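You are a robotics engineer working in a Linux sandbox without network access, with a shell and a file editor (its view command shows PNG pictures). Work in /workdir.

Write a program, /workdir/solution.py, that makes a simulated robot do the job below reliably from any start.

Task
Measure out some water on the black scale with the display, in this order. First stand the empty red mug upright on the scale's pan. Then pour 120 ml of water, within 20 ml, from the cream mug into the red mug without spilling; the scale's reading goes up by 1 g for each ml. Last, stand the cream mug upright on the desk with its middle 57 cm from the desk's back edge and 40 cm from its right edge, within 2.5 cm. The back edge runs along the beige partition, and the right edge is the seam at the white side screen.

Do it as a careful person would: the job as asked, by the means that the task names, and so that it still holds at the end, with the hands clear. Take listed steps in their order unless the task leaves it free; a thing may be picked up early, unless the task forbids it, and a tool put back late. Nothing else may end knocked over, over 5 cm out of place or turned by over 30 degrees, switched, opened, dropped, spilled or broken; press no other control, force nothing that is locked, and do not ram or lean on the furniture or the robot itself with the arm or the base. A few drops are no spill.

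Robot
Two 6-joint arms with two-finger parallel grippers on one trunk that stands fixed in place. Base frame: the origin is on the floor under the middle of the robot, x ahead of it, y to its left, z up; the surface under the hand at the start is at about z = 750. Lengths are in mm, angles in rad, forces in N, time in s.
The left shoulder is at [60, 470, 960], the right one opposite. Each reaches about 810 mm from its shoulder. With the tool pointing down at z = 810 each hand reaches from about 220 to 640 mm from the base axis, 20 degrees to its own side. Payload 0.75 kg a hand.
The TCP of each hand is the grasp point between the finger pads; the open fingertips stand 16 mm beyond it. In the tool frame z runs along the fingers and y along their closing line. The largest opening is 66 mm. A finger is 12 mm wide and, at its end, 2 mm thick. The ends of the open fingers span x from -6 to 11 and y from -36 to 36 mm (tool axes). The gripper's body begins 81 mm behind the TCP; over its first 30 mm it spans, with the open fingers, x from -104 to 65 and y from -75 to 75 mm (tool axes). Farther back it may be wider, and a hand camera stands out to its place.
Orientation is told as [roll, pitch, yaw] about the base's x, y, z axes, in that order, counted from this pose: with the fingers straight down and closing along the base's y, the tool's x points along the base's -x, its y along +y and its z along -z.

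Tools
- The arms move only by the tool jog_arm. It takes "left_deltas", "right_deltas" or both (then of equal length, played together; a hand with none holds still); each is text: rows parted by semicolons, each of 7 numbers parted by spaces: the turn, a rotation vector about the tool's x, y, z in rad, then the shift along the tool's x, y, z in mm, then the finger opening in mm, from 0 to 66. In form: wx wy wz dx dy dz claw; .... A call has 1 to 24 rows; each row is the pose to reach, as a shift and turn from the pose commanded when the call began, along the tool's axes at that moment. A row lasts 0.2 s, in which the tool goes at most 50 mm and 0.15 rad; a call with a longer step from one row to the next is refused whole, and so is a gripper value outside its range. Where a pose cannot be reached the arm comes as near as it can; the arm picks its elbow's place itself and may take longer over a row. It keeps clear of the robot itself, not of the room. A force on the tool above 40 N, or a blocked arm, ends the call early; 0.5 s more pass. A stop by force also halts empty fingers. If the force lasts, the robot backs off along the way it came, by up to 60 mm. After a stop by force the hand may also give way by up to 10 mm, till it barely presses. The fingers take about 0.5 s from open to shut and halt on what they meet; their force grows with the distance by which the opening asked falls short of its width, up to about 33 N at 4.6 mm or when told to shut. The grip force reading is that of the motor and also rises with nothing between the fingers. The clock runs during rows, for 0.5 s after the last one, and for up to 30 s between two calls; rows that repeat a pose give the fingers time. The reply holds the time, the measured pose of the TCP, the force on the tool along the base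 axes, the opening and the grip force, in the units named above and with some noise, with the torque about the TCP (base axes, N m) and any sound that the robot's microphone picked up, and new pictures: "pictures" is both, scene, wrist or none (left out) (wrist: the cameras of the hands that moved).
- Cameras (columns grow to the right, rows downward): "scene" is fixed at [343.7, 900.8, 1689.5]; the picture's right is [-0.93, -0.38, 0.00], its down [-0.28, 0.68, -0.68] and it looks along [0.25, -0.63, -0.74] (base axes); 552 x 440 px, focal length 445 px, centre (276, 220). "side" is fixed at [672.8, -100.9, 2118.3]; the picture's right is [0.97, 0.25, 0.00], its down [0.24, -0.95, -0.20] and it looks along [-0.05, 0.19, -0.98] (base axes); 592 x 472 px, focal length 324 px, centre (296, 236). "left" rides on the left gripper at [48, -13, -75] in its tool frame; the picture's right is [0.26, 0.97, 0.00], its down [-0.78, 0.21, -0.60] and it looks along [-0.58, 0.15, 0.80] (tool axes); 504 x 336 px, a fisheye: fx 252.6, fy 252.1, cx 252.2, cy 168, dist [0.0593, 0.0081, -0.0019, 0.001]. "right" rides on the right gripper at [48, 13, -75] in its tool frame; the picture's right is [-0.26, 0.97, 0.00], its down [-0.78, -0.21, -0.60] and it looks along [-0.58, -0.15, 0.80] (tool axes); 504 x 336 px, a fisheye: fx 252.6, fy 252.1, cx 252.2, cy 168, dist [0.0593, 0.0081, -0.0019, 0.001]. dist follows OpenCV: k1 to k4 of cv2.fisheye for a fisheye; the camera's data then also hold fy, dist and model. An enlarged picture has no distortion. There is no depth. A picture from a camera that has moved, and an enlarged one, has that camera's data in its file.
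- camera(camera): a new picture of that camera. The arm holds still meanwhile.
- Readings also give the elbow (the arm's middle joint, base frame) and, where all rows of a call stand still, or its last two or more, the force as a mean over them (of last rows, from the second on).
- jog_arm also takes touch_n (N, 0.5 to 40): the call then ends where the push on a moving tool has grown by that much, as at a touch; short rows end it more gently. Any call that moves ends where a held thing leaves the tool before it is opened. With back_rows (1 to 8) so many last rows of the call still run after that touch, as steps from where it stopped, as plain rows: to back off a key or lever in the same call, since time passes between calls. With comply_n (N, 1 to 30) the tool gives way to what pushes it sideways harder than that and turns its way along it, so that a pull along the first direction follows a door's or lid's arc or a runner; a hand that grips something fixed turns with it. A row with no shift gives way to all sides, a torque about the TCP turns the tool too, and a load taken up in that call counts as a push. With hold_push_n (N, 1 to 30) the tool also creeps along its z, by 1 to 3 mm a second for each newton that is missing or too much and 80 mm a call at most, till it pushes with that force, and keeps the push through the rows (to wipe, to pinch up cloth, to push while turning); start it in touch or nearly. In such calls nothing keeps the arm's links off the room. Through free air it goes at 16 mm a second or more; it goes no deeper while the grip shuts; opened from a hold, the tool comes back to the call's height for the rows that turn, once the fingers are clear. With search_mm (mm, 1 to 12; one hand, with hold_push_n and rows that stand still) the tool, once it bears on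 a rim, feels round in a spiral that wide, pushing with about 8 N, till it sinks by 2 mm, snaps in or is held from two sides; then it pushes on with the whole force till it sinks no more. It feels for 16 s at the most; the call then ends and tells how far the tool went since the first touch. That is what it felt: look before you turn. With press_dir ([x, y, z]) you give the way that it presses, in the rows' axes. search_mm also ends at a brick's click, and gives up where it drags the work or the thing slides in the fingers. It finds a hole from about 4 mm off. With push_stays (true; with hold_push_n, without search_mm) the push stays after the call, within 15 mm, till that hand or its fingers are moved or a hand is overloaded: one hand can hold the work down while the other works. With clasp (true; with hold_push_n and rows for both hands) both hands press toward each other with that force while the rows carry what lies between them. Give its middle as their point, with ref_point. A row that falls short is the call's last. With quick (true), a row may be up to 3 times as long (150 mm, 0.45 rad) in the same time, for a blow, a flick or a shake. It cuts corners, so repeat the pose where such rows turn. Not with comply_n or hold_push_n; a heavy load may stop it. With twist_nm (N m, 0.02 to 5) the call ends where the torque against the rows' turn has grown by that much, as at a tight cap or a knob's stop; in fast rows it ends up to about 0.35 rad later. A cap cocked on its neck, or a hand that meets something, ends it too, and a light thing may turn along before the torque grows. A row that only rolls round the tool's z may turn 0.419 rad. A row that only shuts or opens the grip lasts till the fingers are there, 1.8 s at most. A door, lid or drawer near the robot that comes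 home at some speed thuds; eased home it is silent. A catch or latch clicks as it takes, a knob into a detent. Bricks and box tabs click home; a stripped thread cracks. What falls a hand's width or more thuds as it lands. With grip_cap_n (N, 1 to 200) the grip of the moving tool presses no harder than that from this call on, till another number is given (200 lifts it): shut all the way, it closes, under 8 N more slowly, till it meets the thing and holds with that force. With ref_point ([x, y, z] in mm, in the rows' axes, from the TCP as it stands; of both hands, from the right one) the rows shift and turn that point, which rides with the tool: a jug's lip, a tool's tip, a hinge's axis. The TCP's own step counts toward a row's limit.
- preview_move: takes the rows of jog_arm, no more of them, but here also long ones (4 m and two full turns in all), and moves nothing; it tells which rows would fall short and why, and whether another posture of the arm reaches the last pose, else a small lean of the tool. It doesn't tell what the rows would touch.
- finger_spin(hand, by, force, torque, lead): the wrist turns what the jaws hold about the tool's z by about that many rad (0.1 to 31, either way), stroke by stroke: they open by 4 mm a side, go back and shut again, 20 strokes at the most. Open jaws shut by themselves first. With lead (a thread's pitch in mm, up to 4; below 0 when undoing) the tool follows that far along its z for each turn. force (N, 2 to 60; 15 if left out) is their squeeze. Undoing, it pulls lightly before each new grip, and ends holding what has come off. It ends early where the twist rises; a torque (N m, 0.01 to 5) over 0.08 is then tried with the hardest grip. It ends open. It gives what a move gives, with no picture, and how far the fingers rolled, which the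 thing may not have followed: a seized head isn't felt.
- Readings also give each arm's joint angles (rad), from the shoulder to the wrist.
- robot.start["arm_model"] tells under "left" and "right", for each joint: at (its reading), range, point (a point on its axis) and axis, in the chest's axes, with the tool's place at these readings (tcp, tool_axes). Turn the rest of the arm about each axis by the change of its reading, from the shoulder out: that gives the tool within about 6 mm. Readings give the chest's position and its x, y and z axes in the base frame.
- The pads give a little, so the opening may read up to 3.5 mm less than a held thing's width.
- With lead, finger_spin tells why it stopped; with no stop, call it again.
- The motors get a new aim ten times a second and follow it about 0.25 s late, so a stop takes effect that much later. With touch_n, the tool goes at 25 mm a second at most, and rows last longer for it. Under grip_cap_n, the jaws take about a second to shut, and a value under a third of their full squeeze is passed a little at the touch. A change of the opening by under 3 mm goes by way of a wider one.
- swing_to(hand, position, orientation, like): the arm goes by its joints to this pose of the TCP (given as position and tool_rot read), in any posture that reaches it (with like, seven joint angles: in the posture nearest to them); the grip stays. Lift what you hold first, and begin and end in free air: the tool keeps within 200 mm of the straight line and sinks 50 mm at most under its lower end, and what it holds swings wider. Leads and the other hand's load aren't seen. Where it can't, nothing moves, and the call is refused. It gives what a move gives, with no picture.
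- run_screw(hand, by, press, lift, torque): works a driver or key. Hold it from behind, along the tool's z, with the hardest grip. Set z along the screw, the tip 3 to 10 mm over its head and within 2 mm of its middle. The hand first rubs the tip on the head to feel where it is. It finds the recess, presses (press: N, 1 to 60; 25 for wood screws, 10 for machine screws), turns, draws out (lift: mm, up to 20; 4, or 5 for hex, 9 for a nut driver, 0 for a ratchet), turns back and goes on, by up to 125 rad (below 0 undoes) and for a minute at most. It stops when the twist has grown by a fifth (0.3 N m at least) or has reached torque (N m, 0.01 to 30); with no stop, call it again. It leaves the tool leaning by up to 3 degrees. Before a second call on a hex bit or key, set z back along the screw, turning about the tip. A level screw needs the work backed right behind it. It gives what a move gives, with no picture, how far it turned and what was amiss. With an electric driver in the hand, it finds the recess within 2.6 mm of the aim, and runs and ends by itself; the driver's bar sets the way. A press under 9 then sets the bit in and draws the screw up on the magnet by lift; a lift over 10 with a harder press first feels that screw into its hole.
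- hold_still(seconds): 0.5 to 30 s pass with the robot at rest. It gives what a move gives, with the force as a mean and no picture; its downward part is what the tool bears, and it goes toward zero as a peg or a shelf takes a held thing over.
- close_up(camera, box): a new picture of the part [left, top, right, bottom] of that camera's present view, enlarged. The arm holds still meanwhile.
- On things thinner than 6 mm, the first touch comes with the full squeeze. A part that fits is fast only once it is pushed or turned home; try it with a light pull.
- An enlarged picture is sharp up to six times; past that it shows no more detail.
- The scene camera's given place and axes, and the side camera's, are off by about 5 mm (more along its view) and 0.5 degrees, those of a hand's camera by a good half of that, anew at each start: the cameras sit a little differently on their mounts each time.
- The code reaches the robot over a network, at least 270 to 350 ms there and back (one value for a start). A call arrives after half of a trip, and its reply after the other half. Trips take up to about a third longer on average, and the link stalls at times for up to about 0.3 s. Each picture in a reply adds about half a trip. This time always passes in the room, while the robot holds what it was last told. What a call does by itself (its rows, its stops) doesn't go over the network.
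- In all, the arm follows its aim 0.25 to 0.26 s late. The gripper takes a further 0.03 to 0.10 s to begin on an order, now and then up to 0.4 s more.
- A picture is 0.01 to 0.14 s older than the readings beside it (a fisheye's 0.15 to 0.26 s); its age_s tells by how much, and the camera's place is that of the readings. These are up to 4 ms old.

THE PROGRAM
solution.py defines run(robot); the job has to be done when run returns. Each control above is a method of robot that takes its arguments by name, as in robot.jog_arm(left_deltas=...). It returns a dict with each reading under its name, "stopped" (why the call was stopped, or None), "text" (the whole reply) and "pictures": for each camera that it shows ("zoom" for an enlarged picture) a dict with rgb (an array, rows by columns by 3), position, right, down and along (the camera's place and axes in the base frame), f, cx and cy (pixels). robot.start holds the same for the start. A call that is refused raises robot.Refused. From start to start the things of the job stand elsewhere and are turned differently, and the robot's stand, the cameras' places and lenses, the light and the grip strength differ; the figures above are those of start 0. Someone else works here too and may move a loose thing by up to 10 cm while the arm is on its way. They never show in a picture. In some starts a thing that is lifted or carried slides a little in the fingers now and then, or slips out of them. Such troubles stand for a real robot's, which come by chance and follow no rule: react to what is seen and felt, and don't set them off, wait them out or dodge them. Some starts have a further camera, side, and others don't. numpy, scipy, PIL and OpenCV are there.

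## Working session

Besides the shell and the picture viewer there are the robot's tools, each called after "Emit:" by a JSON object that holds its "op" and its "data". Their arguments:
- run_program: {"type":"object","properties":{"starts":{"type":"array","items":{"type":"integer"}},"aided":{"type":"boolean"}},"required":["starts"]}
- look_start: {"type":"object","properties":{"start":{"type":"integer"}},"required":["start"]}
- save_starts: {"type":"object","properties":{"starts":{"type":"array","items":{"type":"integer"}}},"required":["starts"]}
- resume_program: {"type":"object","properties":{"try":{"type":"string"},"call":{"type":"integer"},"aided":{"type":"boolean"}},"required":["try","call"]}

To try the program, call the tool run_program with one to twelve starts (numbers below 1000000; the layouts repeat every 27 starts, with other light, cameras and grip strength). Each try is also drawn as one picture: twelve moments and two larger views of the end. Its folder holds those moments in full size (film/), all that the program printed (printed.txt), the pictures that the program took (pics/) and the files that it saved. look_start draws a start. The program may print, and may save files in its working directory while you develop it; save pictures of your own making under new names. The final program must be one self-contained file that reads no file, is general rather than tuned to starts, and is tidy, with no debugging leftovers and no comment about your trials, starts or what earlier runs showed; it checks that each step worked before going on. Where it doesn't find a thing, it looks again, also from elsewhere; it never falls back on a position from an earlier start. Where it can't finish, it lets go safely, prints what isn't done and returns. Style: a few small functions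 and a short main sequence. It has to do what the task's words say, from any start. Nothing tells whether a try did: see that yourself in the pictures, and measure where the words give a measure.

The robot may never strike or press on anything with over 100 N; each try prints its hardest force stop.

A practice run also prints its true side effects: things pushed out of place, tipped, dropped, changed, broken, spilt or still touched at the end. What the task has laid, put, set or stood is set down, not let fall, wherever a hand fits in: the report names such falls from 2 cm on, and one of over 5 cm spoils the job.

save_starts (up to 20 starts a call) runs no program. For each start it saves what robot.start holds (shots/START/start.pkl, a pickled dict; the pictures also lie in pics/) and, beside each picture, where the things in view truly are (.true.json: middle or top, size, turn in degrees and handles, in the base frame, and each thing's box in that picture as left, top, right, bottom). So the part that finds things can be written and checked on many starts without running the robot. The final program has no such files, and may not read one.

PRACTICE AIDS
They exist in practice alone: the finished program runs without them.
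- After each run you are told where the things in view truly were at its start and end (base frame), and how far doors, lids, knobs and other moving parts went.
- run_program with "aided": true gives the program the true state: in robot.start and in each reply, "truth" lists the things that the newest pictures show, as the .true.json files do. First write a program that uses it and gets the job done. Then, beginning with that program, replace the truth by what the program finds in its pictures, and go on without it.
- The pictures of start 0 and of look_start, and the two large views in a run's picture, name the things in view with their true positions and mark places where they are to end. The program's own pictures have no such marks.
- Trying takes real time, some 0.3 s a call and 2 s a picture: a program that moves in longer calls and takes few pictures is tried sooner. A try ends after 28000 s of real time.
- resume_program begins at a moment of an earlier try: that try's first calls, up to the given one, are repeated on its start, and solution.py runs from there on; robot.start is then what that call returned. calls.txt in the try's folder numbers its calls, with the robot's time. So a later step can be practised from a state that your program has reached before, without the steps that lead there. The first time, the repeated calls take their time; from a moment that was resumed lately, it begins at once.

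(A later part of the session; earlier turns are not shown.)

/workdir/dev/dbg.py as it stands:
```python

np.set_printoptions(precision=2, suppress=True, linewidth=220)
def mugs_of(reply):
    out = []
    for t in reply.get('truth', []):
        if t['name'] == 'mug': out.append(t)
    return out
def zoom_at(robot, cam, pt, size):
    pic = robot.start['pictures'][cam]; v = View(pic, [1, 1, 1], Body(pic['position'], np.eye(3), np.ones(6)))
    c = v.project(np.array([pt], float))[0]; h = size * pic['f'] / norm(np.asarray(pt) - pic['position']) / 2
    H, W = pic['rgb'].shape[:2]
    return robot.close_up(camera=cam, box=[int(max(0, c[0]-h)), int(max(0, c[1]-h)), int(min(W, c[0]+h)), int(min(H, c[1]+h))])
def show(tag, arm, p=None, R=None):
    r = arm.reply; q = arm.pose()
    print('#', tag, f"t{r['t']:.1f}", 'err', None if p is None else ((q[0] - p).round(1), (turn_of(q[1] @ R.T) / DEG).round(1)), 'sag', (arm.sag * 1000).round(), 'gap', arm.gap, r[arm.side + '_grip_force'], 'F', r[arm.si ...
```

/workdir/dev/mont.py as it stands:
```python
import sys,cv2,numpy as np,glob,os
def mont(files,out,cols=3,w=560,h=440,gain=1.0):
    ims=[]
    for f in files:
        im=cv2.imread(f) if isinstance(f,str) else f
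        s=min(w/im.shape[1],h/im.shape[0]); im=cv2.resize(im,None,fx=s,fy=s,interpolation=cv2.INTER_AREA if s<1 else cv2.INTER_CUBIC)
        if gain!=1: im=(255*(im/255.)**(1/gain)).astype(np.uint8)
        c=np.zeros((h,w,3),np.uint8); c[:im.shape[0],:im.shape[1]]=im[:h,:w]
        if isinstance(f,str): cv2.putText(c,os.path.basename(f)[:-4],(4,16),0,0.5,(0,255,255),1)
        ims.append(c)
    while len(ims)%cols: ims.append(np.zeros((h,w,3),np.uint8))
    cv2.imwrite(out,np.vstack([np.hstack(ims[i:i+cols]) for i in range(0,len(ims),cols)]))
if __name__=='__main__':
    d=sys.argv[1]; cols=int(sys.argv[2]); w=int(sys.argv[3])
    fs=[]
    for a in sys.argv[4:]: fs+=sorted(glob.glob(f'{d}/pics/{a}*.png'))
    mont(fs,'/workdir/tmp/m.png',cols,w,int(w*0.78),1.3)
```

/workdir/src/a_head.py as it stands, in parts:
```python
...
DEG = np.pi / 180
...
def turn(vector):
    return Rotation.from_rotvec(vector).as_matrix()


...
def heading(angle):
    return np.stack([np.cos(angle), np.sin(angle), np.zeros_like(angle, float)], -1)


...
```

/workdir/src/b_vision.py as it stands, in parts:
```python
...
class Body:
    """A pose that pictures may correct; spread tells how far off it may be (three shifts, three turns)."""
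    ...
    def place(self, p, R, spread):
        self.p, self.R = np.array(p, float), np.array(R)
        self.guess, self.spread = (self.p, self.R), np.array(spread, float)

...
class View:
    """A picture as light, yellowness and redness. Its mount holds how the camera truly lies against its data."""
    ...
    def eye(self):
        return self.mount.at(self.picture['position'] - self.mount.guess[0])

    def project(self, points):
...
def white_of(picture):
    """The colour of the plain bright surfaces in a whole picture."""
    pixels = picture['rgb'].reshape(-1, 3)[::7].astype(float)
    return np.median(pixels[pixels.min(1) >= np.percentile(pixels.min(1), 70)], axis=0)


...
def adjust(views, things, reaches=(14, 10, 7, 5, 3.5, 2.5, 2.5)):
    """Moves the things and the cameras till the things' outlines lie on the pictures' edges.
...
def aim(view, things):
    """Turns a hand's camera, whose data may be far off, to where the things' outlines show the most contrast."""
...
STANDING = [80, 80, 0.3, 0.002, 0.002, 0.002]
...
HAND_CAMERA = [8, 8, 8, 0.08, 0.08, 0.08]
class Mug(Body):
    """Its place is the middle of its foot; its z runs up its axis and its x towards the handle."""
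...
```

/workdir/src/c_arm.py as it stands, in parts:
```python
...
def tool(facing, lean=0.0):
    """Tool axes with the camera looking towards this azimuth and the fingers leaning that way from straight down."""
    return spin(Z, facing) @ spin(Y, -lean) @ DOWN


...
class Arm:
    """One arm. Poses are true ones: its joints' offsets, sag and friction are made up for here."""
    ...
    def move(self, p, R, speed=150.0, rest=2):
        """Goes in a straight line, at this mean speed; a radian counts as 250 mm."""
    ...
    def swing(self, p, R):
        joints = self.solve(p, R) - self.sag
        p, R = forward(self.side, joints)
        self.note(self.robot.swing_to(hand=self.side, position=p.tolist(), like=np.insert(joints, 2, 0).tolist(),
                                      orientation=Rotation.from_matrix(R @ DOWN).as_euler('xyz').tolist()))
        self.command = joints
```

```bash
cd /workdir && grep -v "^[a-z]*_[a-z]" runs/008_start4/printed.txt | cut -c1-260 | sed -n 8,70p; ls runs/008_start4/pics | grep png | tr '\n' ' '; grep -n "close_up\|camera" runs/008_start4/calls.txt | cut -c1-110 | head -120
```

```text
# up t20.2 err (array([-0.8, -0.2, -3.2]), array([ 0.5,  0.3, -0.3])) sag [ 3. 33.  3. -3.  4.  1.] gap 5.0 29.6 F [3.2, -4.7, -3.3] None 
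# over t28.6 err (array([0.1, 0.3, 1.4]), array([-0.4, -0.1,  0.2])) sag [-0. 29.  6.  1.  3. -3.] gap 4.9 30.0 F [2.0, -0.6, -2.0] None 
# over2 t30.5 err (array([0.3, 0.1, 1.1]), array([ 0.2, -0.1,  0.2])) sag [ 2. 28.  4. -4.  5.  3.] gap 4.9 30.2 F [4.0, -1.9, -2.0] None 
    [([550.0, 320.0, 841.0], -1.0, 2, [791.0, 891.0], {}), ([480.0, 1.0, 797.0], -90.0, 0, [750.0, 845.0], {})] [500.4 322.7 879.1]
# set t34.2 err (array([ 0.9, -2.8,  6.9]), array([-0.7, -0.7,  0.1])) sag [ 3. 12.  5.  5.  3.  2.] gap 4.9 30.2 F [-0.7, 0.1, 3.8] None 
    [([552.0, 318.0, 815.0], 0.0, 0, [768.0, 863.0], {}), ([480.0, 1.0, 797.0], -90.0, 0, [750.0, 845.0], {})] [501.  319.8 850.9]
# away t39.0 err (array([ 1.4,  1.7, -4.4]), array([ 0.4,  0.3, -0.1])) sag [ 2. 23.  3.  1.  0. -2.] gap 35.9 0.0 F [-4.3, 0.8, -3.9] None 
    [([552.0, 318.0, 815.0], 0.0, 0, [768.0, 863.0], {}), ([480.0, 1.0, 797.0], -90.0, 0, [750.0, 845.0], {})] [501.5 324.3 943.6]
# pre t48.2 err (array([ 1. , -0.1, -0.6]), array([ 0.1, -0.1,  0.1])) sag [ 2. 26. -1. -4.  1.  3.] gap 35.9 0.0 F [8.3, -11.0, 2.2] None 
# pre2 t50.5 err (array([-1.5,  2.2, -2.6]), array([0.3, 0.3, 0.1])) sag [ 2. 24. 10. -5. -1.  6.] gap 35.9 0.0 F [-1.0, 2.6, -2.3] None 
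# down t53.4 err (array([ 0.5, -0.3,  1.1]), array([-0.1,  0.1, -0.1])) sag [ 0. 24.  6. -3.  3. -1.] gap 35.9 0.1 F [0.9, -1.1, -0.6] None 
# down2 t55.4 err (array([-1.2,  1. , -1.5]), array([ 0.2,  0.4, -0.1])) sag [-0. 24.  9.  3.  6. -6.] gap 35.9 0.0 F [-9.5, 12.2, -2.2] None 
    [([552.0, 318.0, 815.0], 0.0, 0, [768.0, 863.0], {}), ([480.0, 1.0, 797.0], -90.0, 0, [750.0, 845.0], {})] [454.8  -8.3 831.5]
# shut t58.4 err (array([ 0.3,  0.9, -0.1]), array([0.1, 0.2, 0.2])) sag [-0. 24.  9.  3.  6. -6.] gap 6.7 30.0 F [-6.1, 8.4, 0.1] None 
    [([552.0, 318.0, 815.0], 0.0, 0, [768.0, 863.0], {}), ([480.0, 2.0, 798.0], -87.0, 1, [750.0, 846.0], {})] [456.3  -8.4 832.9]
# up t61.9 err (array([ -0.9,   2.4, -15.8]), array([1.1, 1.2, 0.7])) sag [-1. 49. 10.  0.  8.  8.] gap 6.7 30.0 F [4.0, -4.3, -7.1] None 
# up3 t65.9 err (array([-0.4, -1.9,  0. ]), array([-0.2, -0.1, -0.4])) sag [-0. 52.  6.  1.  6.  1.] gap 6.7 30.0 F [3.7, -4.2, -7.9] None 
    [([552.0, 318.0, 815.0], 0.0, 0, [768.0, 863.0], {}), ([480.0, -1.0, 947.0], -88.0, 2, [897.0, 997.0], {})] [455.6 -11.2 983. ]
lip [  1.71  75.62 -14.34]
# to t71.8 err (array([-1.7,  0.8,  5.9]), array([-0.5, -0.7,  0.3])) sag [ 0. 33. 17. -1. -1.  9.] gap 6.7 29.3 F [-0.5, -0.7, -7.7] None 
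# to2 t73.7 err (array([-0.4, -0.9,  3.9]), array([-0.3, -0. ,  0. ])) sag [ 0. 28. 12.  5.  6.  6.] gap 6.7 29.8 F [-3.9, 2.0, -5.5] None 
    [([552.0, 318.0, 815.0], 0.0, 0, [768.0, 863.0], {}), ([527.0, 254.0, 924.0], -56.0, 3, [874.0, 975.0], {})] [510.4 230.9 962.4]
[[0.7]]
# tilt15 t80.3 err (array([ 0.1,  2. , -5.6]), array([ 0.7,  0.4, -0.1])) sag [-1. 36. 15. -3.  5.  6.] gap 6.6 30.3 F [3.7, -2.1, -5.4] None 
    [([552.0, 318.0, 815.0], 0.0, 0, [768.0, 863.0], {}), ([524.0, 247.0, 927.0], -55.0, 16, [863.0, 991.0], {})] [510.7 233.4 969.5]
# tilt25 t84.2 err (array([0.7, 1. , 1.9]), array([ 0.3, -0.5, -0.1])) sag [ -2.  31.  16. -11.   2.   5.] gap 6.6 30.1 F [-6.3, 2.3, -9.9] None 
    [([552.0, 318.0, 815.0], 0.0, 0, [768.0, 863.0], {}), ([524.0, 240.0, 910.0], -53.0, 26, [838.0, 982.0], {})] [512.2 234.9 954.1]
# tilt35 t88.2 err (array([ 0.9,  0.3, -0. ]), array([ 0. , -0.1, -0. ])) sag [-3. 33. 14. -9.  1.  1.] gap 6.6 29.5 F [-3.0, 2.9, -8.3] None 
    [([552.0, 318.0, 815.0], 0.0, 0, [768.0, 863.0], {}), ([522.0, 237.0, 902.0], -50.0, 36, [824.0, 979.0], {})] [514.  238.7 946. ]
# tilt42 t91.9 err (array([ 0.3, -1. ,  0.1]), array([ 0.2, -0.2, -0.2])) sag [ -0.  34.  11. -13.   0.   1.] gap 6.6 29.9 F [5.4, 0.1, -5.0] None 
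    [([552.0, 318.0, 815.0], 0.0, 0, [768.0, 863.0], {}), ([522.0, 236.0, 902.0], -48.0, 43, [822.0, 982.0], {})] [515.  241.8 946. ]
# tilt45 t101.0 err (array([-0.7,  0.6,  1.1]), array([-0.,  0.,  0.])) sag [ -1.  30.  13. -14.   2.   3.] gap 6.5 29.6 F [-6.3, 2.1, -6.1] None 
    [([552.0, 318.0, 815.0], 0.0, 0, [768.0, 863.0], {}), ([522.0, 236.0, 905.0], -47.0, 45, [824.0, 986.0], {})] [514.8 245.5 947.4]
# tilt48 t109.1 err (array([2.9, 0.5, 2.2]), array([-0.1, -0.9,  0.2])) sag [-3. 29. 10. -6. -5. -9.] gap 6.4 30.0 F [-3.5, -0.2, -6.0] None 
    [([552.0, 318.0, 815.0], 0.0, 0, [768.0, 863.0], {}), ([525.0, 236.0, 906.0], -46.0, 48, [824.0, 988.0], {})] [519.3 247.7 949.1]
# tilt51 t117.2 err (array([-2.6, -0.8, -2.7]), array([ 0.1,  0.6, -0.4])) sag [ -1.  32.  13. -11.   0.  -5.] gap 6.4 30.1 F [-4.0, 1.3, -5.9] None 
    [([552.0, 318.0, 815.0], 0.0, 0, [768.0, 863.0], {}), ([520.0, 235.0, 903.0], -44.0, 51, [821.0, 985.0], {})] [514.7 248.8 944.9]
# tilt54 t125.2 err (array([ 2.2, -0.2,  3. ]), array([ 0. , -0.6,  0. ])) sag [ -0.  30.   6. -12.  -1.  -6.] gap 6.4 30.3 F [5.4, 0.2, -4.1] None 
    [([552.0, 318.0, 815.0], 0.0, 0, [768.0, 863.0], {}), ([525.0, 237.0, 909.0], -43.0, 53, [827.0, 991.0], {})] [520.4 252.  951.3]
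# tilt57 t133.4 err (array([-1.6,  0.3, -2. ]), array([0.1, 0.7, 0.1])) sag [ -0.  30.  10. -16.  -2.   4.] gap 6.2 29.8 F [-5.7, 0.6, -7.0] None 
    [([552.0, 318.0, 815.0], 0.0, 0, [768.0, 863.0], {}), ([523.0, 240.0, 906.0], -44.0, 54, [824.0, 989.0], {})] [517.6 255.4 947. ]
# tilt60 t141.4 err (array([2.2, 0.9, 2.6]), array([-0. , -0.6,  0.2])) sag [ -2.  27.   6. -14.  -4.   0.] gap 6.2 29.8 F [-6.6, 0.7, -5.2] None 
    [([552.0, 318.0, 815.0], 0.0, 0, [768.0, 863.0], {}), ([528.0, 241.0, 912.0], -44.0, 55, [829.0, 995.0], {})] [522.4 258.8 952.4]
# tilt63 t150.8 err (array([-0.4, -1.4, -1. ]), array([ 0.1, -0.1, -0.1])) sag [  1.  28.   7. -13.  -7.  -4.] gap 6.2 30.1 F [8.8, -0.3, -3.7] None 
    [([552.0, 318.0, 815.0], 0.0, 0, [768.0, 863.0], {}), ([525.0, 241.0, 909.0], -43.0, 57, [827.0, 992.0], {})] [521.  259.5 949.4]
# tilt66 t158.8 err (array([ 0.4,  0.3, -0.6]), array([-0. ,  0.1, -0.1])) sag [  0.  32.   2. -16.  -4.  -2.] gap 6.1 30.4 F [9.6, 0.7, -3.8] None 
    [([552.0, 318.0, 815.0], 0.0, 0, [768.0, 863.0], {}), ([526.0, 243.0, 912.0], -41.0, 61, [829.0, 994.0], {})] [522.9 264.3 950.3]
# tilt69 t166.8 err (array([-0.5,  0.3,  1.3]), array([-0.1,  0.1,  0.1])) sag [ -1.  28.   3. -14.  -4.   1.] gap 6.1 30.6 F [-2.6, -0.7, -4.0] None 
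    [([552.0, 318.0, 815.0], 0.0, 0, [768.0, 863.0], {}), ([527.0, 245.0, 915.0], -39.0, 64, [833.0, 997.0], {})] [523.2 267.5 952.8]
t: 166.8
left joints allow a turn about the tool's z of: [2.094, -3.84]
chest position: [-0.1, -0.0, 959.9]
chest axes: [[1.0, 0.0, -0.0001], [0.0, 1.0, 0.0], [0.0001, 0.0, 1.0]]
# tilt45 t176.5 err (array([-2.5, -1. , -4.5]), array([ 0. ,  0.6, -0.1])) sag [  2.  33.  11. -11.  -4.  -2.] gap 6.1 29.3 F [4.3, -1.7, -5.5] None 
    [([552.0, 318.0, 815.0], 0.0, 0, [768.0, 863.0], {}), ([522.0, 238.0, 898.0], -52.0, 40, [817.0, 978.0], {})] [513.  243.9 941.8]
# tilt25 t180.5 err (array([ 0.8, -0.1,  1.3]), array([-0.3,  0.1,  0.1])) sag [-0. 33.  7. -4. -1. -3.] gap 5.8 30.4 F [6.9, -2.5, -5.0] None 
    [([552.0, 318.0, 815.0], 0.0, 0, [768.0, 863.0], {}), ([527.0, 238.0, 910.0], -56.0, 26, [836.0, 983.0], {})] [512.3 233.7 953.6]
# tilt0 t184.8 err (array([-2.1, -1.4,  0.2]), array([-0.4,  0.7,  0.5])) sag [ 2. 33.  4.  5. 10.  5.] gap 5.8 30.4 F [7.6, -6.4, -0.2] None 
    [([552.0, 326.0, 815.0], -5.0, 0, [768.0, 863.0], {}), ([529.0, 251.0, 922.0], -61.0, 7, [867.0, 977.0], {})] [508.6 230.3 958.6]
# over t191.5 err (array([-1.5,  1.6, -2.1]), array([ 0.3,  0.1, -0.1])) sag [ 3. 30. 13.  2.  8.  5.] gap 5.6 30.0 F [0.0, -1.0, -5.4] None 
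# low t194.8 err (array([ 2.6, -1. ,  2.7]), array([-0.2, -0.5,  0.2])) sag [  3.  29.   7. -12.   8.  19.] gap 5.6 30.2 F [1.9, -1.1, -4.6] None 
    [([552.0, 326.0, 815.0], -5.0, 0, [768.0, 863.0], {}), ([434.0, 143.0, 820.0], -81.0, 7, [764.0, 876.0], {})] [408.8 130.7 855.7]
# set t198.0 err (array([ 1. , -3. ,  7.7]), array([-0.8, -0.8, -0.3])) sag [  3.  14.   8. -13.   2.  19.] gap 5.5 29.7 F [-5.4, 5.6, -0.5] None 
000_left.png 000_right.png 000_scene.png 000_side.png 011_zoom.png 018_zoom.png 021_zoom.png 025_zoom.png 033_left.png 035_zoom.png 037_zoom.png 041_left.png 042_zoom.png 046_zoom.png 047_left.png 050_right.png 052_zoom.png 053_zoom.png 056_zoom.png 057_zoom.png 059_zoom.png 060_zoom.png 063_zoom.png 064_zoom.png 065_zoom.png 068_zoom.png 069_zoom.png 070_left.png 071_right.png 073_zoom.png 074_zoom.png 076_zoom.png 078_zoom.png 079_zoom.png 082_zoom.png 083_zoom.png 084_zoom.png 086_zoom.png 087_zoom.png 090_zoom.png 091_zoom.png 092_zoom.png 094_zoom.png 095_zoom.png 098_zoom.png 099_zoom.png 100_zoom.png 102_zoom.png 103_zoom.png 106_zoom.png 107_zoom.png 108_zoom.png 110_zoom.png 111_zoom.png 114_zoom.png 115_zoom.png 116_zoom.png 118_zoom.png 119_zoom.png 120_left.png 121_right.png 124_zoom.png 125_zoom.png 126_zoom.png 128_zoom.png 129_zoom.png 132_zoom.png 133_zoom.png 134_zoom.png 136_zoom.png 137_zoom.png 139_zoom.png 141_zoom.png 142_zoom.png 144_zoom.png 145_zoom.png 148_zoom.png 150_zoom.png 152_zoom.png 153_zoom.png 158_zoom.png 161_zoom.png 163_zoom.png 165_zoom.png 9:9 17.1 s close_up
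14:14 30.9 s close_up
16:16 34.6 s close_up
19:19 39.4 s close_up
25:25 55.9 s camera
26:26 56.5 s close_up
28:28 58.8 s close_up
31:31 66.3 s camera
32:32 66.9 s close_up
35:35 74.0 s close_up
36:36 74.6 s camera
38:38 77.2 s camera
40:40 80.7 s close_up
41:41 81.3 s close_up
43:43 84.7 s close_up
44:44 85.3 s close_up
46:46 88.7 s close_up
47:47 89.3 s close_up
49:49 92.3 s close_up
50:50 92.9 s close_up
51:51 93.4 s close_up
53:53 96.9 s close_up
54:54 97.5 s close_up
55:55 98.1 s camera
56:56 98.7 s camera
58:58 101.5 s close_up
59:59 102.1 s close_up
60:60 102.6 s close_up
62:62 106.2 s close_up
63:63 106.7 s close_up
65:65 109.5 s close_up
66:66 110.2 s close_up
67:67 110.7 s close_up
69:69 114.3 s close_up
70:70 114.8 s close_up
72:72 117.6 s close_up
73:73 118.1 s close_up
74:74 118.8 s close_up
76:76 122.3 s close_up
77:77 123.0 s close_up
79:79 125.6 s close_up
80:80 126.2 s close_up
81:81 126.8 s close_up
83:83 130.3 s close_up
84:84 130.9 s close_up
86:86 133.8 s close_up
87:87 134.4 s close_up
88:88 135.0 s close_up
90:90 138.5 s close_up
91:91 139.1 s close_up
93:93 141.8 s close_up
94:94 142.4 s close_up
95:95 143.0 s close_up
97:97 146.4 s close_up
98:98 147.2 s close_up
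99:99 147.8 s camera
100:100 148.5 s camera
102:102 151.2 s close_up
103:103 151.8 s close_up
104:104 152.4 s close_up
106:106 156.0 s close_up
107:107 156.5 s close_up
109:109 159.2 s close_up
110:110 159.8 s close_up
111:111 160.5 s close_up
113:113 163.9 s close_up
114:114 164.5 s close_up
116:116 167.2 s close_up
117:117 167.8 s close_up
118:118 168.4 s close_up
120:120 172.0 s close_up
121:121 172.6 s close_up
123:123 177.0 s close_up
125:125 181.0 s close_up
127:127 185.2 s close_up
128:128 185.9 s close_up
132:132 195.2 s close_up
134:134 198.5 s close_up
136:136 200.9 s close_up
138:138 204.0 s close_up
```

```bash
cd /workdir && python3 dev/mont.py runs/008_start4 9 200 063 065 068 073 076 078 082 084 086 090 092 094 098 100 102 106 108 110 114 116 118 124 126 128 132 134 136 139 142 144 153 && cp tmp/m.png tmp/m1.png && python3 dev/mont.py runs/008_start4 3 560 064 074 083 091 099 107 115 125 133 141 070 121 && cp tmp/m.png tmp/m2.png
```

```text
(no output)
```

View /workdir/tmp/m1.png

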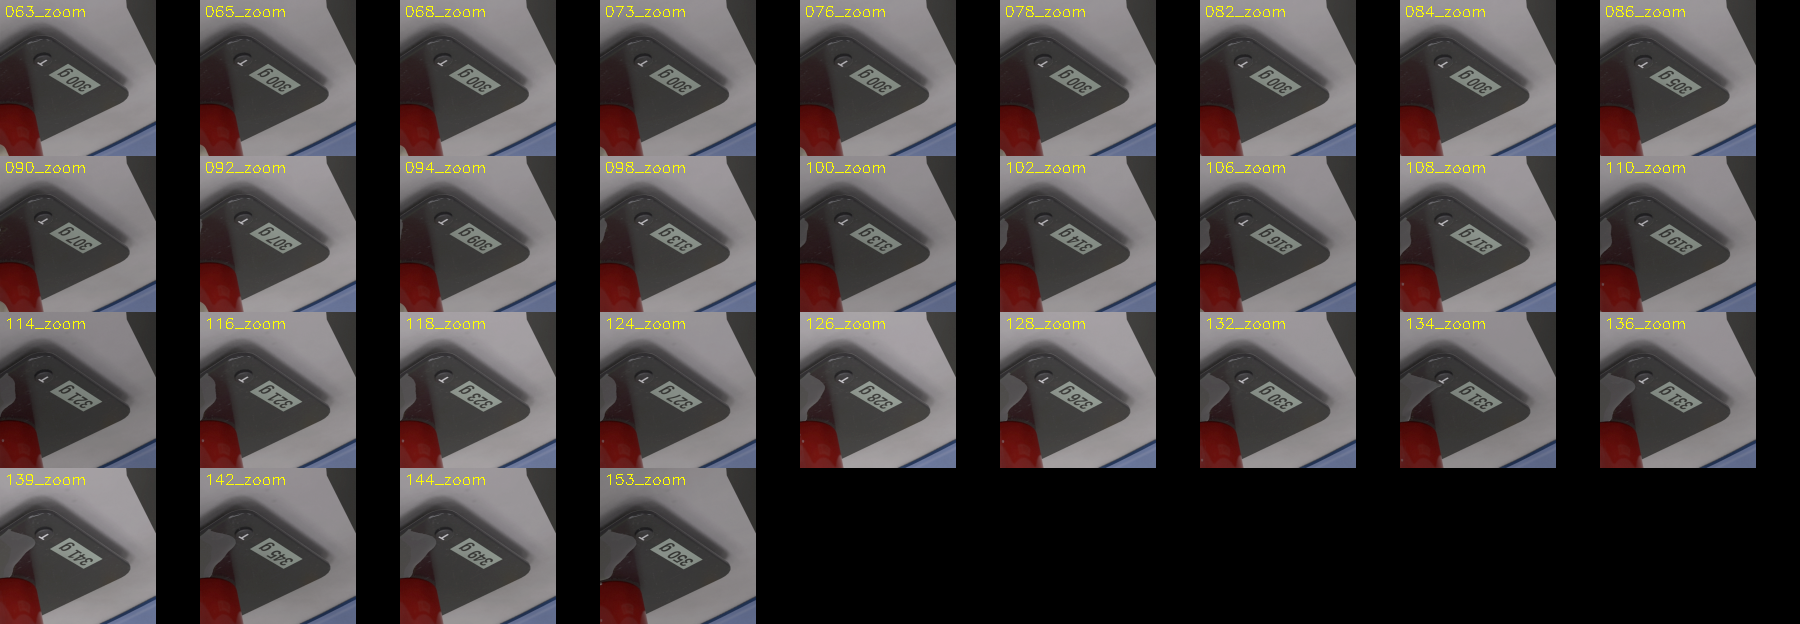

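View /workdir/tmp/m2.png

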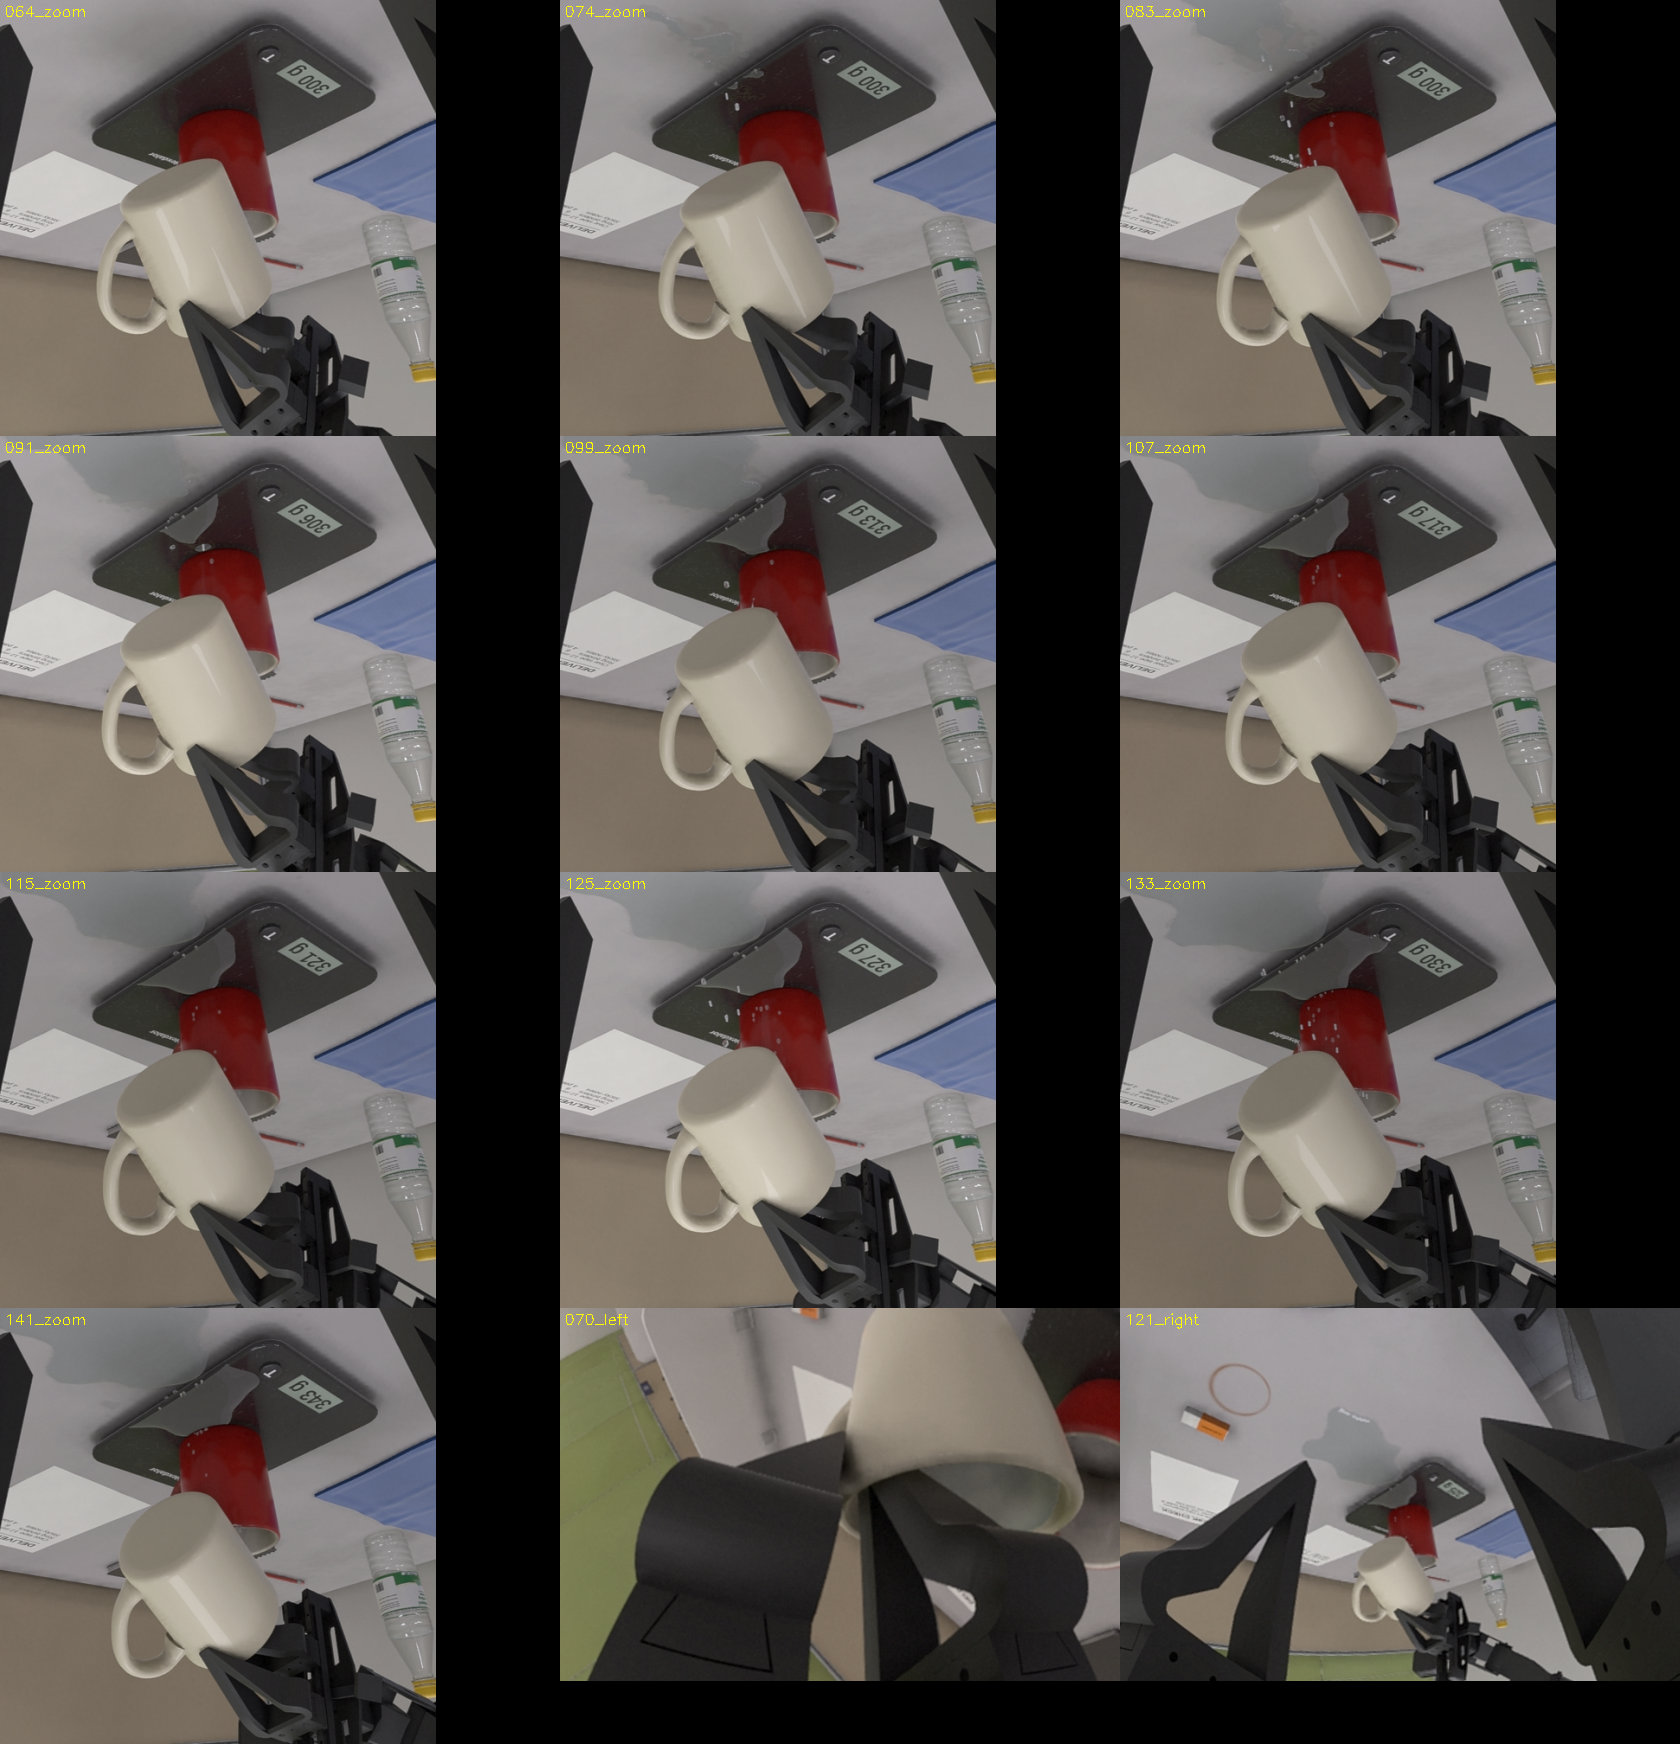

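```bash
cd /workdir && python3 - <<'E'
import sys; sys.path.insert(0,'dev')
from mont import mont
import cv2
ims=[]
for n in ('079','087','095','111','129','145'):
    im=cv2.imread(f'runs/008_start4/pics/{n}_zoom.png'); h,w=im.shape[:2]
    ims.append(im[int(h*.25):int(h*.85),int(w*.15):int(w*.8)])
print(im.shape)
mont(ims,'tmp/m.png',3,640,600,1.3)
E
```

```text
(440, 552, 3)
```

View /workdir/tmp/m.png

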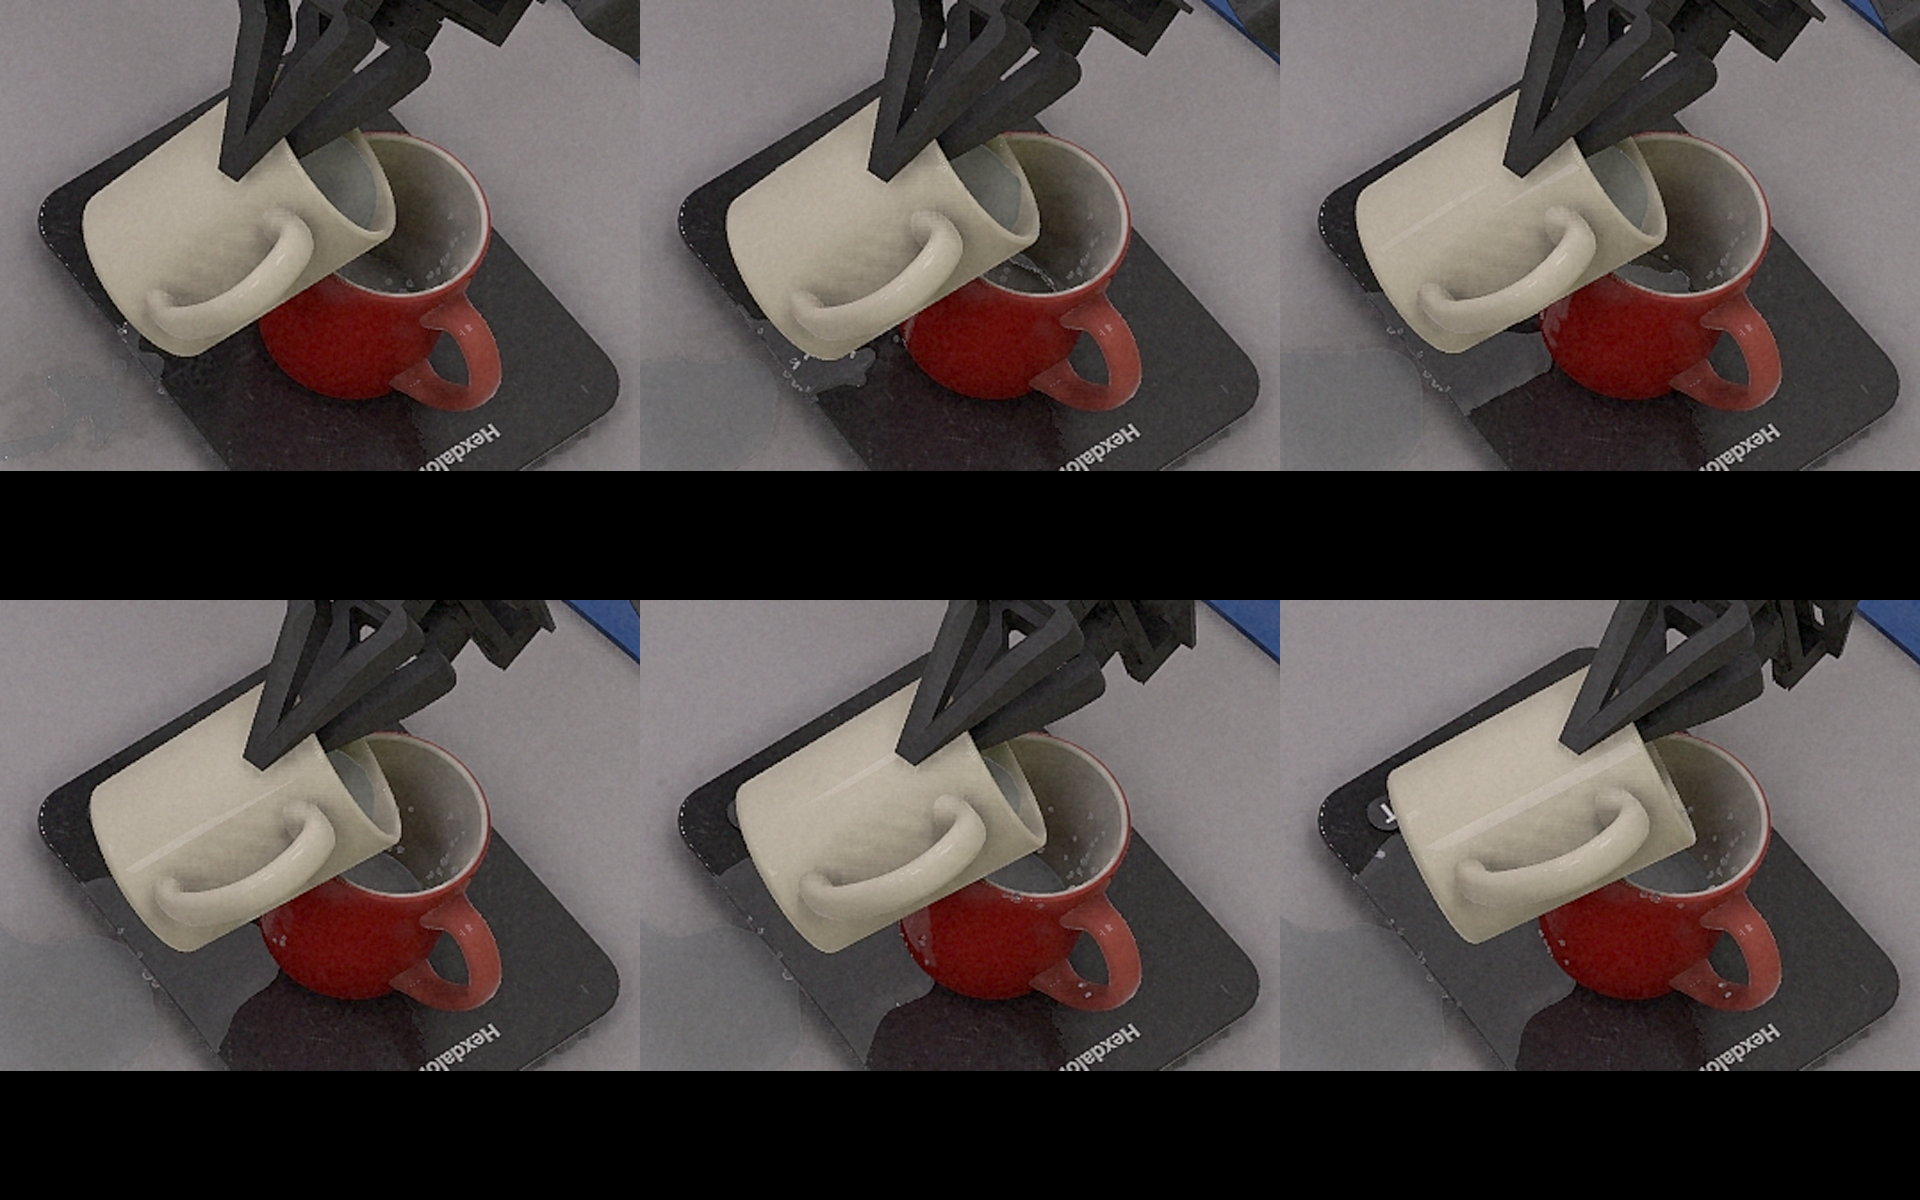

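```bash
cd /workdir && sed -n 30,40p runs/008_start4/calls.txt | cut -c1-150 && cat > dev/e5.py <<'E'
def run(robot):
    L, Rr = Arm(robot, 'left'), Arm(robot, 'right')
    L.offsets = np.array([-2.71, -0.32, 0.16, 7.64, -1.17, 0.94]) * DEG
    L.sag = np.array([0, 30, 11, 0, 3, 3]) / 1000; L.opening = 0
    p, R = L.pose(); L.swing(p + 20 * Z, R); show('sync', L, p + 20 * Z, R)
    def go(tag, p, R, **kw):
        L.move(p, R, **kw); show(tag, L, p, R)
    def truth(r):
        print('   ', [(m['centre'], m['yaw'], m['tilt'], m['foot_top_z']) for m in mugs_of(r)], L.pose()[0].round(1))
    red = np.array([533., 318, 768]); lip_local = np.array([1.71, 75.62, -14.34])
    az = 0.1; R0 = tool(az, 30 * DEG); d = heading(az + np.pi / 2)
    REACH = 12
    def pose(theta):
        R = turn(np.cross(Z, d) * theta) @ R0
        lip = red + 95 * Z + REACH * d + Z * min(12 + (39 + REACH) / np.tan(max(theta, 5 * DEG)), 12 + 95 * np.cos(theta))
        return lip - R @ lip_local, R
    go('to', *pose(0), speed=100)
    Rr.swing(np.array([350., 120, 960]), tool(45 * DEG, 45 * DEG)); Rr.move(np.array([372., 160, 850]), tool(42 * DEG, 47 * DEG))
    r = robot.camera(camera='right'); pic = r['pictures']['right']; truth(r)
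    v = View(pic, white_of(pic), Body(pic['position'], np.eye(3), HAND_CAMERA))
    m = Mug('red'); m.place(red, np.eye(3), np.array(STANDING) * 0.01)
    aim(v, [m]); print(adjust([v], [m]))
    c = v.project(np.array([red + 95 * Z - 20 * d]))[0]; box = [int(c[0] - 75), int(c[1] - 75), int(c[0] + 75), int(c[1] + 75)]
    for a in (15, 25, 35, 42):
        go(f'tilt{a}', *pose(a * DEG), speed=60)
    truth(robot.close_up(camera='right', box=box))
    for a in (47, 52, 57, 62, 67):
        go(f'tilt{a}', *pose(a * DEG), speed=100, rest=0)
        for k in range(3): r = robot.close_up(camera='right', box=box)
        truth(r)
    for a in (45, 25, 0):
        go(f'tilt{a}', *pose(a * DEG), speed=60)
    robot.close_up(camera='side', box=[200, 150, 400, 310])
    robot.camera(camera='scene')
E
cat src/a_head.py src/b_vision.py src/c_arm.py dev/dbg.py dev/e5.py > solution.py
```

```text
30 65.9 s jog_arm
31 66.3 s camera
32 66.9 s close_up
33 71.8 s jog_arm
34 73.7 s jog_arm
35 74.0 s close_up
36 74.6 s camera
37 76.8 s swing_to
38 77.2 s camera
39 80.3 s jog_arm
40 80.7 s close_up
```

Emit:
{"op": "resume_program", "data": {"try": "008_start4", "call": 36, "aided": true}}

```text
start 4: the program ran to its end; ended at 126 s after 35 calls; force stops 0; side effects: spilled 23 ml or g; mug is still touched; something was spilt; picture: runs/009_start4/film.png
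truly, at the start (base frame, mm): mug middle [327.0, 119.0, 797.0], turned -136.0 degrees; post scale pan top [537.0, 320.0, 768.0], turned -90.0 degrees; mug middle [480.0, 1.0, 797.0], turned -90.0 degrees; spare desk top [610.0, 360.0, 750.0], turned -90.0 degrees; usb stick middle [340.0, -20.0, 754.0], turned -50.0 degrees; post scale tare button middle [433.0, 265.0, 769.0], slid to -0.0 (shut 0.0, open 2.0); post scale middle [519.0, 320.0, 759.0], turned -90.0 degrees; eraser middle [549.0, -40.0, 756.0], turned -90.0 degrees
truly, at the end (base frame, mm): mug middle [552.0, 318.0, 815.0], turned 0.0 degrees; post scale pan top [537.0, 320.0, 768.0], turned -90.0 degrees; mug middle [558.0, 282.0, 919.0], turned -36.0 degrees; spare desk top [610.0, 360.0, 750.0], turned -90.0 degrees; post scale tare button middle [433.0, 265.0, 769.0], slid to -0.0 (shut 0.0, open 2.0); usb stick middle [340.0, -20.0, 754.0], turned -50.0 degrees; post scale middle [519.0, 320.0, 759.0], turned -90.0 degrees; eraser middle [549.0, -40.0, 756.0], turned -90.0 degrees; delivery note middle [800.0, 300.0, 750.0], its own corners [[706.0, 388.0, 750.0], [686.0, 241.0, 750.0], [894.0, 212.0, 750.0], [914.0, 359.0, 750.0]], 100% lying open; memo sheet middle [760.0, -20.0, 750.0], its own corners [[648.0, 43.0, 750.0], [663.0, -105.0, 750.0], [872.0, -83.0, 751.0], [857.0, 65.0, 751.0]], 100% lying open
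truly, parts that move: post scale tare button slides from 0 (shut) to 2 (open) mm: -0 at the start, -0 to -0 on the way, -0 at the end
err (array([ 0.2,  2. , -5.7]), array([ 0.5,  0.4, -0.1])) sag [-2. 39. 14.  3.  3. -1.] gap 6.6 30.1 F [-1.4, 1.7, -9.5] None 
# tilt25 t90.8 err (array([-0.1, -0.5,  1.5]), array([-0.1, -0.2, -0.2])) sag [-2. 36. 14.  9.  3. -8.] gap 6.6 30.0 F [2.3, -1.1, -8.0] None 
# tilt35 t93.6 err (array([-0.1, -0.5, -1.4]), array([ 0.3, -0.1, -0.1])) sag [ 0. 38. 15.  2. -1. -7.] gap 6.5 30.6 F [4.0, -1.7, -7.7] None 
# tilt42 t96.1 err (array([-0.8,  1.4,  1.8]), array([ 0.3, -0.1, -0. ])) sag [ -1.  32.  16. -14.   1.   4.] gap 6.5 29.8 F [-8.4, 2.0, -10.1] None 
    [([552.0, 318.0, 815.0], 0.0, 0, [768.0, 863.0]), ([556.0, 268.0, 930.0], -22.0, 42, [850.0, 1010.0])] [546.  268.6 975.5]
# tilt47 t98.3 err (array([ 1.1, -1.6,  2.9]), array([ 0. , -0.4, -0.1])) sag [  2.  31.   9. -18.  -1.   9.] gap 6.4 30.2 F [2.6, -2.2, -4.7] None 
    [([552.0, 318.0, 815.0], 0.0, 0, [768.0, 863.0]), ([559.0, 265.0, 930.0], -20.0, 48, [848.0, 1011.0])] [547.6 269.4 972.9]
# tilt52 t101.8 err (array([0.6, 0.8, 2. ]), array([ 0.1, -0.4,  0.1])) sag [  1.  27.   9. -17.  -4.   6.] gap 6.4 30.2 F [-3.1, -0.7, -5.2] None 
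    [([552.0, 318.0, 815.0], 0.0, 0, [768.0, 863.0]), ([558.0, 268.0, 926.0], -18.0, 52, [844.0, 1008.0])] [546.5 276.2 969.3]
# tilt57 t105.3 err (array([0. , 0.5, 0.1]), array([-0.,  0.,  0.])) sag [  0.  27.  10. -17.  -3.   5.] gap 6.2 29.8 F [-6.6, 0.7, -5.2] None 
    [([552.0, 318.0, 815.0], 0.0, 0, [768.0, 863.0]), ([558.0, 270.0, 924.0], -19.0, 53, [842.0, 1007.0])] [545.5 280.7 965.3]
# tilt62 t108.9 err (array([1.1, 0.3, 1.4]), array([ 0.1, -0.2,  0.1])) sag [  0.  25.   7. -17.  -6.   6.] gap 6.2 30.1 F [4.6, -1.0, -3.2] None 
    [([552.0, 318.0, 815.0], 0.0, 0, [768.0, 863.0]), ([560.0, 273.0, 924.0], -18.0, 56, [842.0, 1007.0])] [546.  285.6 964.9]
# tilt67 t112.4 err (array([ 0. , -0. , -1.3]), array([0.1, 0.2, 0.1])) sag [  1.  27.   7. -19.  -9.   9.] gap 6.2 30.0 F [-2.3, -2.0, -4.8] None 
    [([552.0, 318.0, 815.0], 0.0, 0, [768.0, 863.0]), ([558.0, 275.0, 922.0], -15.0, 61, [840.0, 1004.0])] [544.4 290.8 960.5]
# tilt45 t117.6 err (array([-1.3, -1.7, -2.7]), array([-0.4,  0.4, -0.5])) sag [  0.  33.   9.   1.   1. -10.] gap 6.1 29.7 F [10.6, -2.8, -3.5] None 
# tilt25 t121.0 err (array([-1.4,  0.7,  1. ]), array([-0. ,  0.3,  0.4])) sag [ 1. 28. 10. -7.  9.  6.] gap 5.8 29.6 F [-3.1, 1.4, -5.4] None 
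# tilt0 t124.7 err (array([-0.1, -3.5,  0.1]), array([-1.1,  0.2, -0.1])) sag [ 1. 29.  6. 13.  3.  0.] gap 5.6 30.1 F [9.0, -6.2, -0.7] None
```

```bash
cd /workdir && ls runs/009_start4/pics | grep png | tr '\n' ' '; python3 - <<'E'
import sys,glob; sys.path.insert(0,'dev')
from mont import mont
fs=sorted(glob.glob('runs/009_start4/pics/*_zoom.png'))
mont(fs[:16],'tmp/m.png',4,480,480,1.3)
E
```

```text
048_left.png 055_right.png 062_zoom.png 064_zoom.png 065_zoom.png 066_zoom.png 069_zoom.png 070_zoom.png 071_zoom.png 073_zoom.png 074_zoom.png 075_zoom.png 078_zoom.png 079_zoom.png 080_zoom.png 082_zoom.png 083_zoom.png 084_zoom.png 090_zoom.png 091_scene.png 
```

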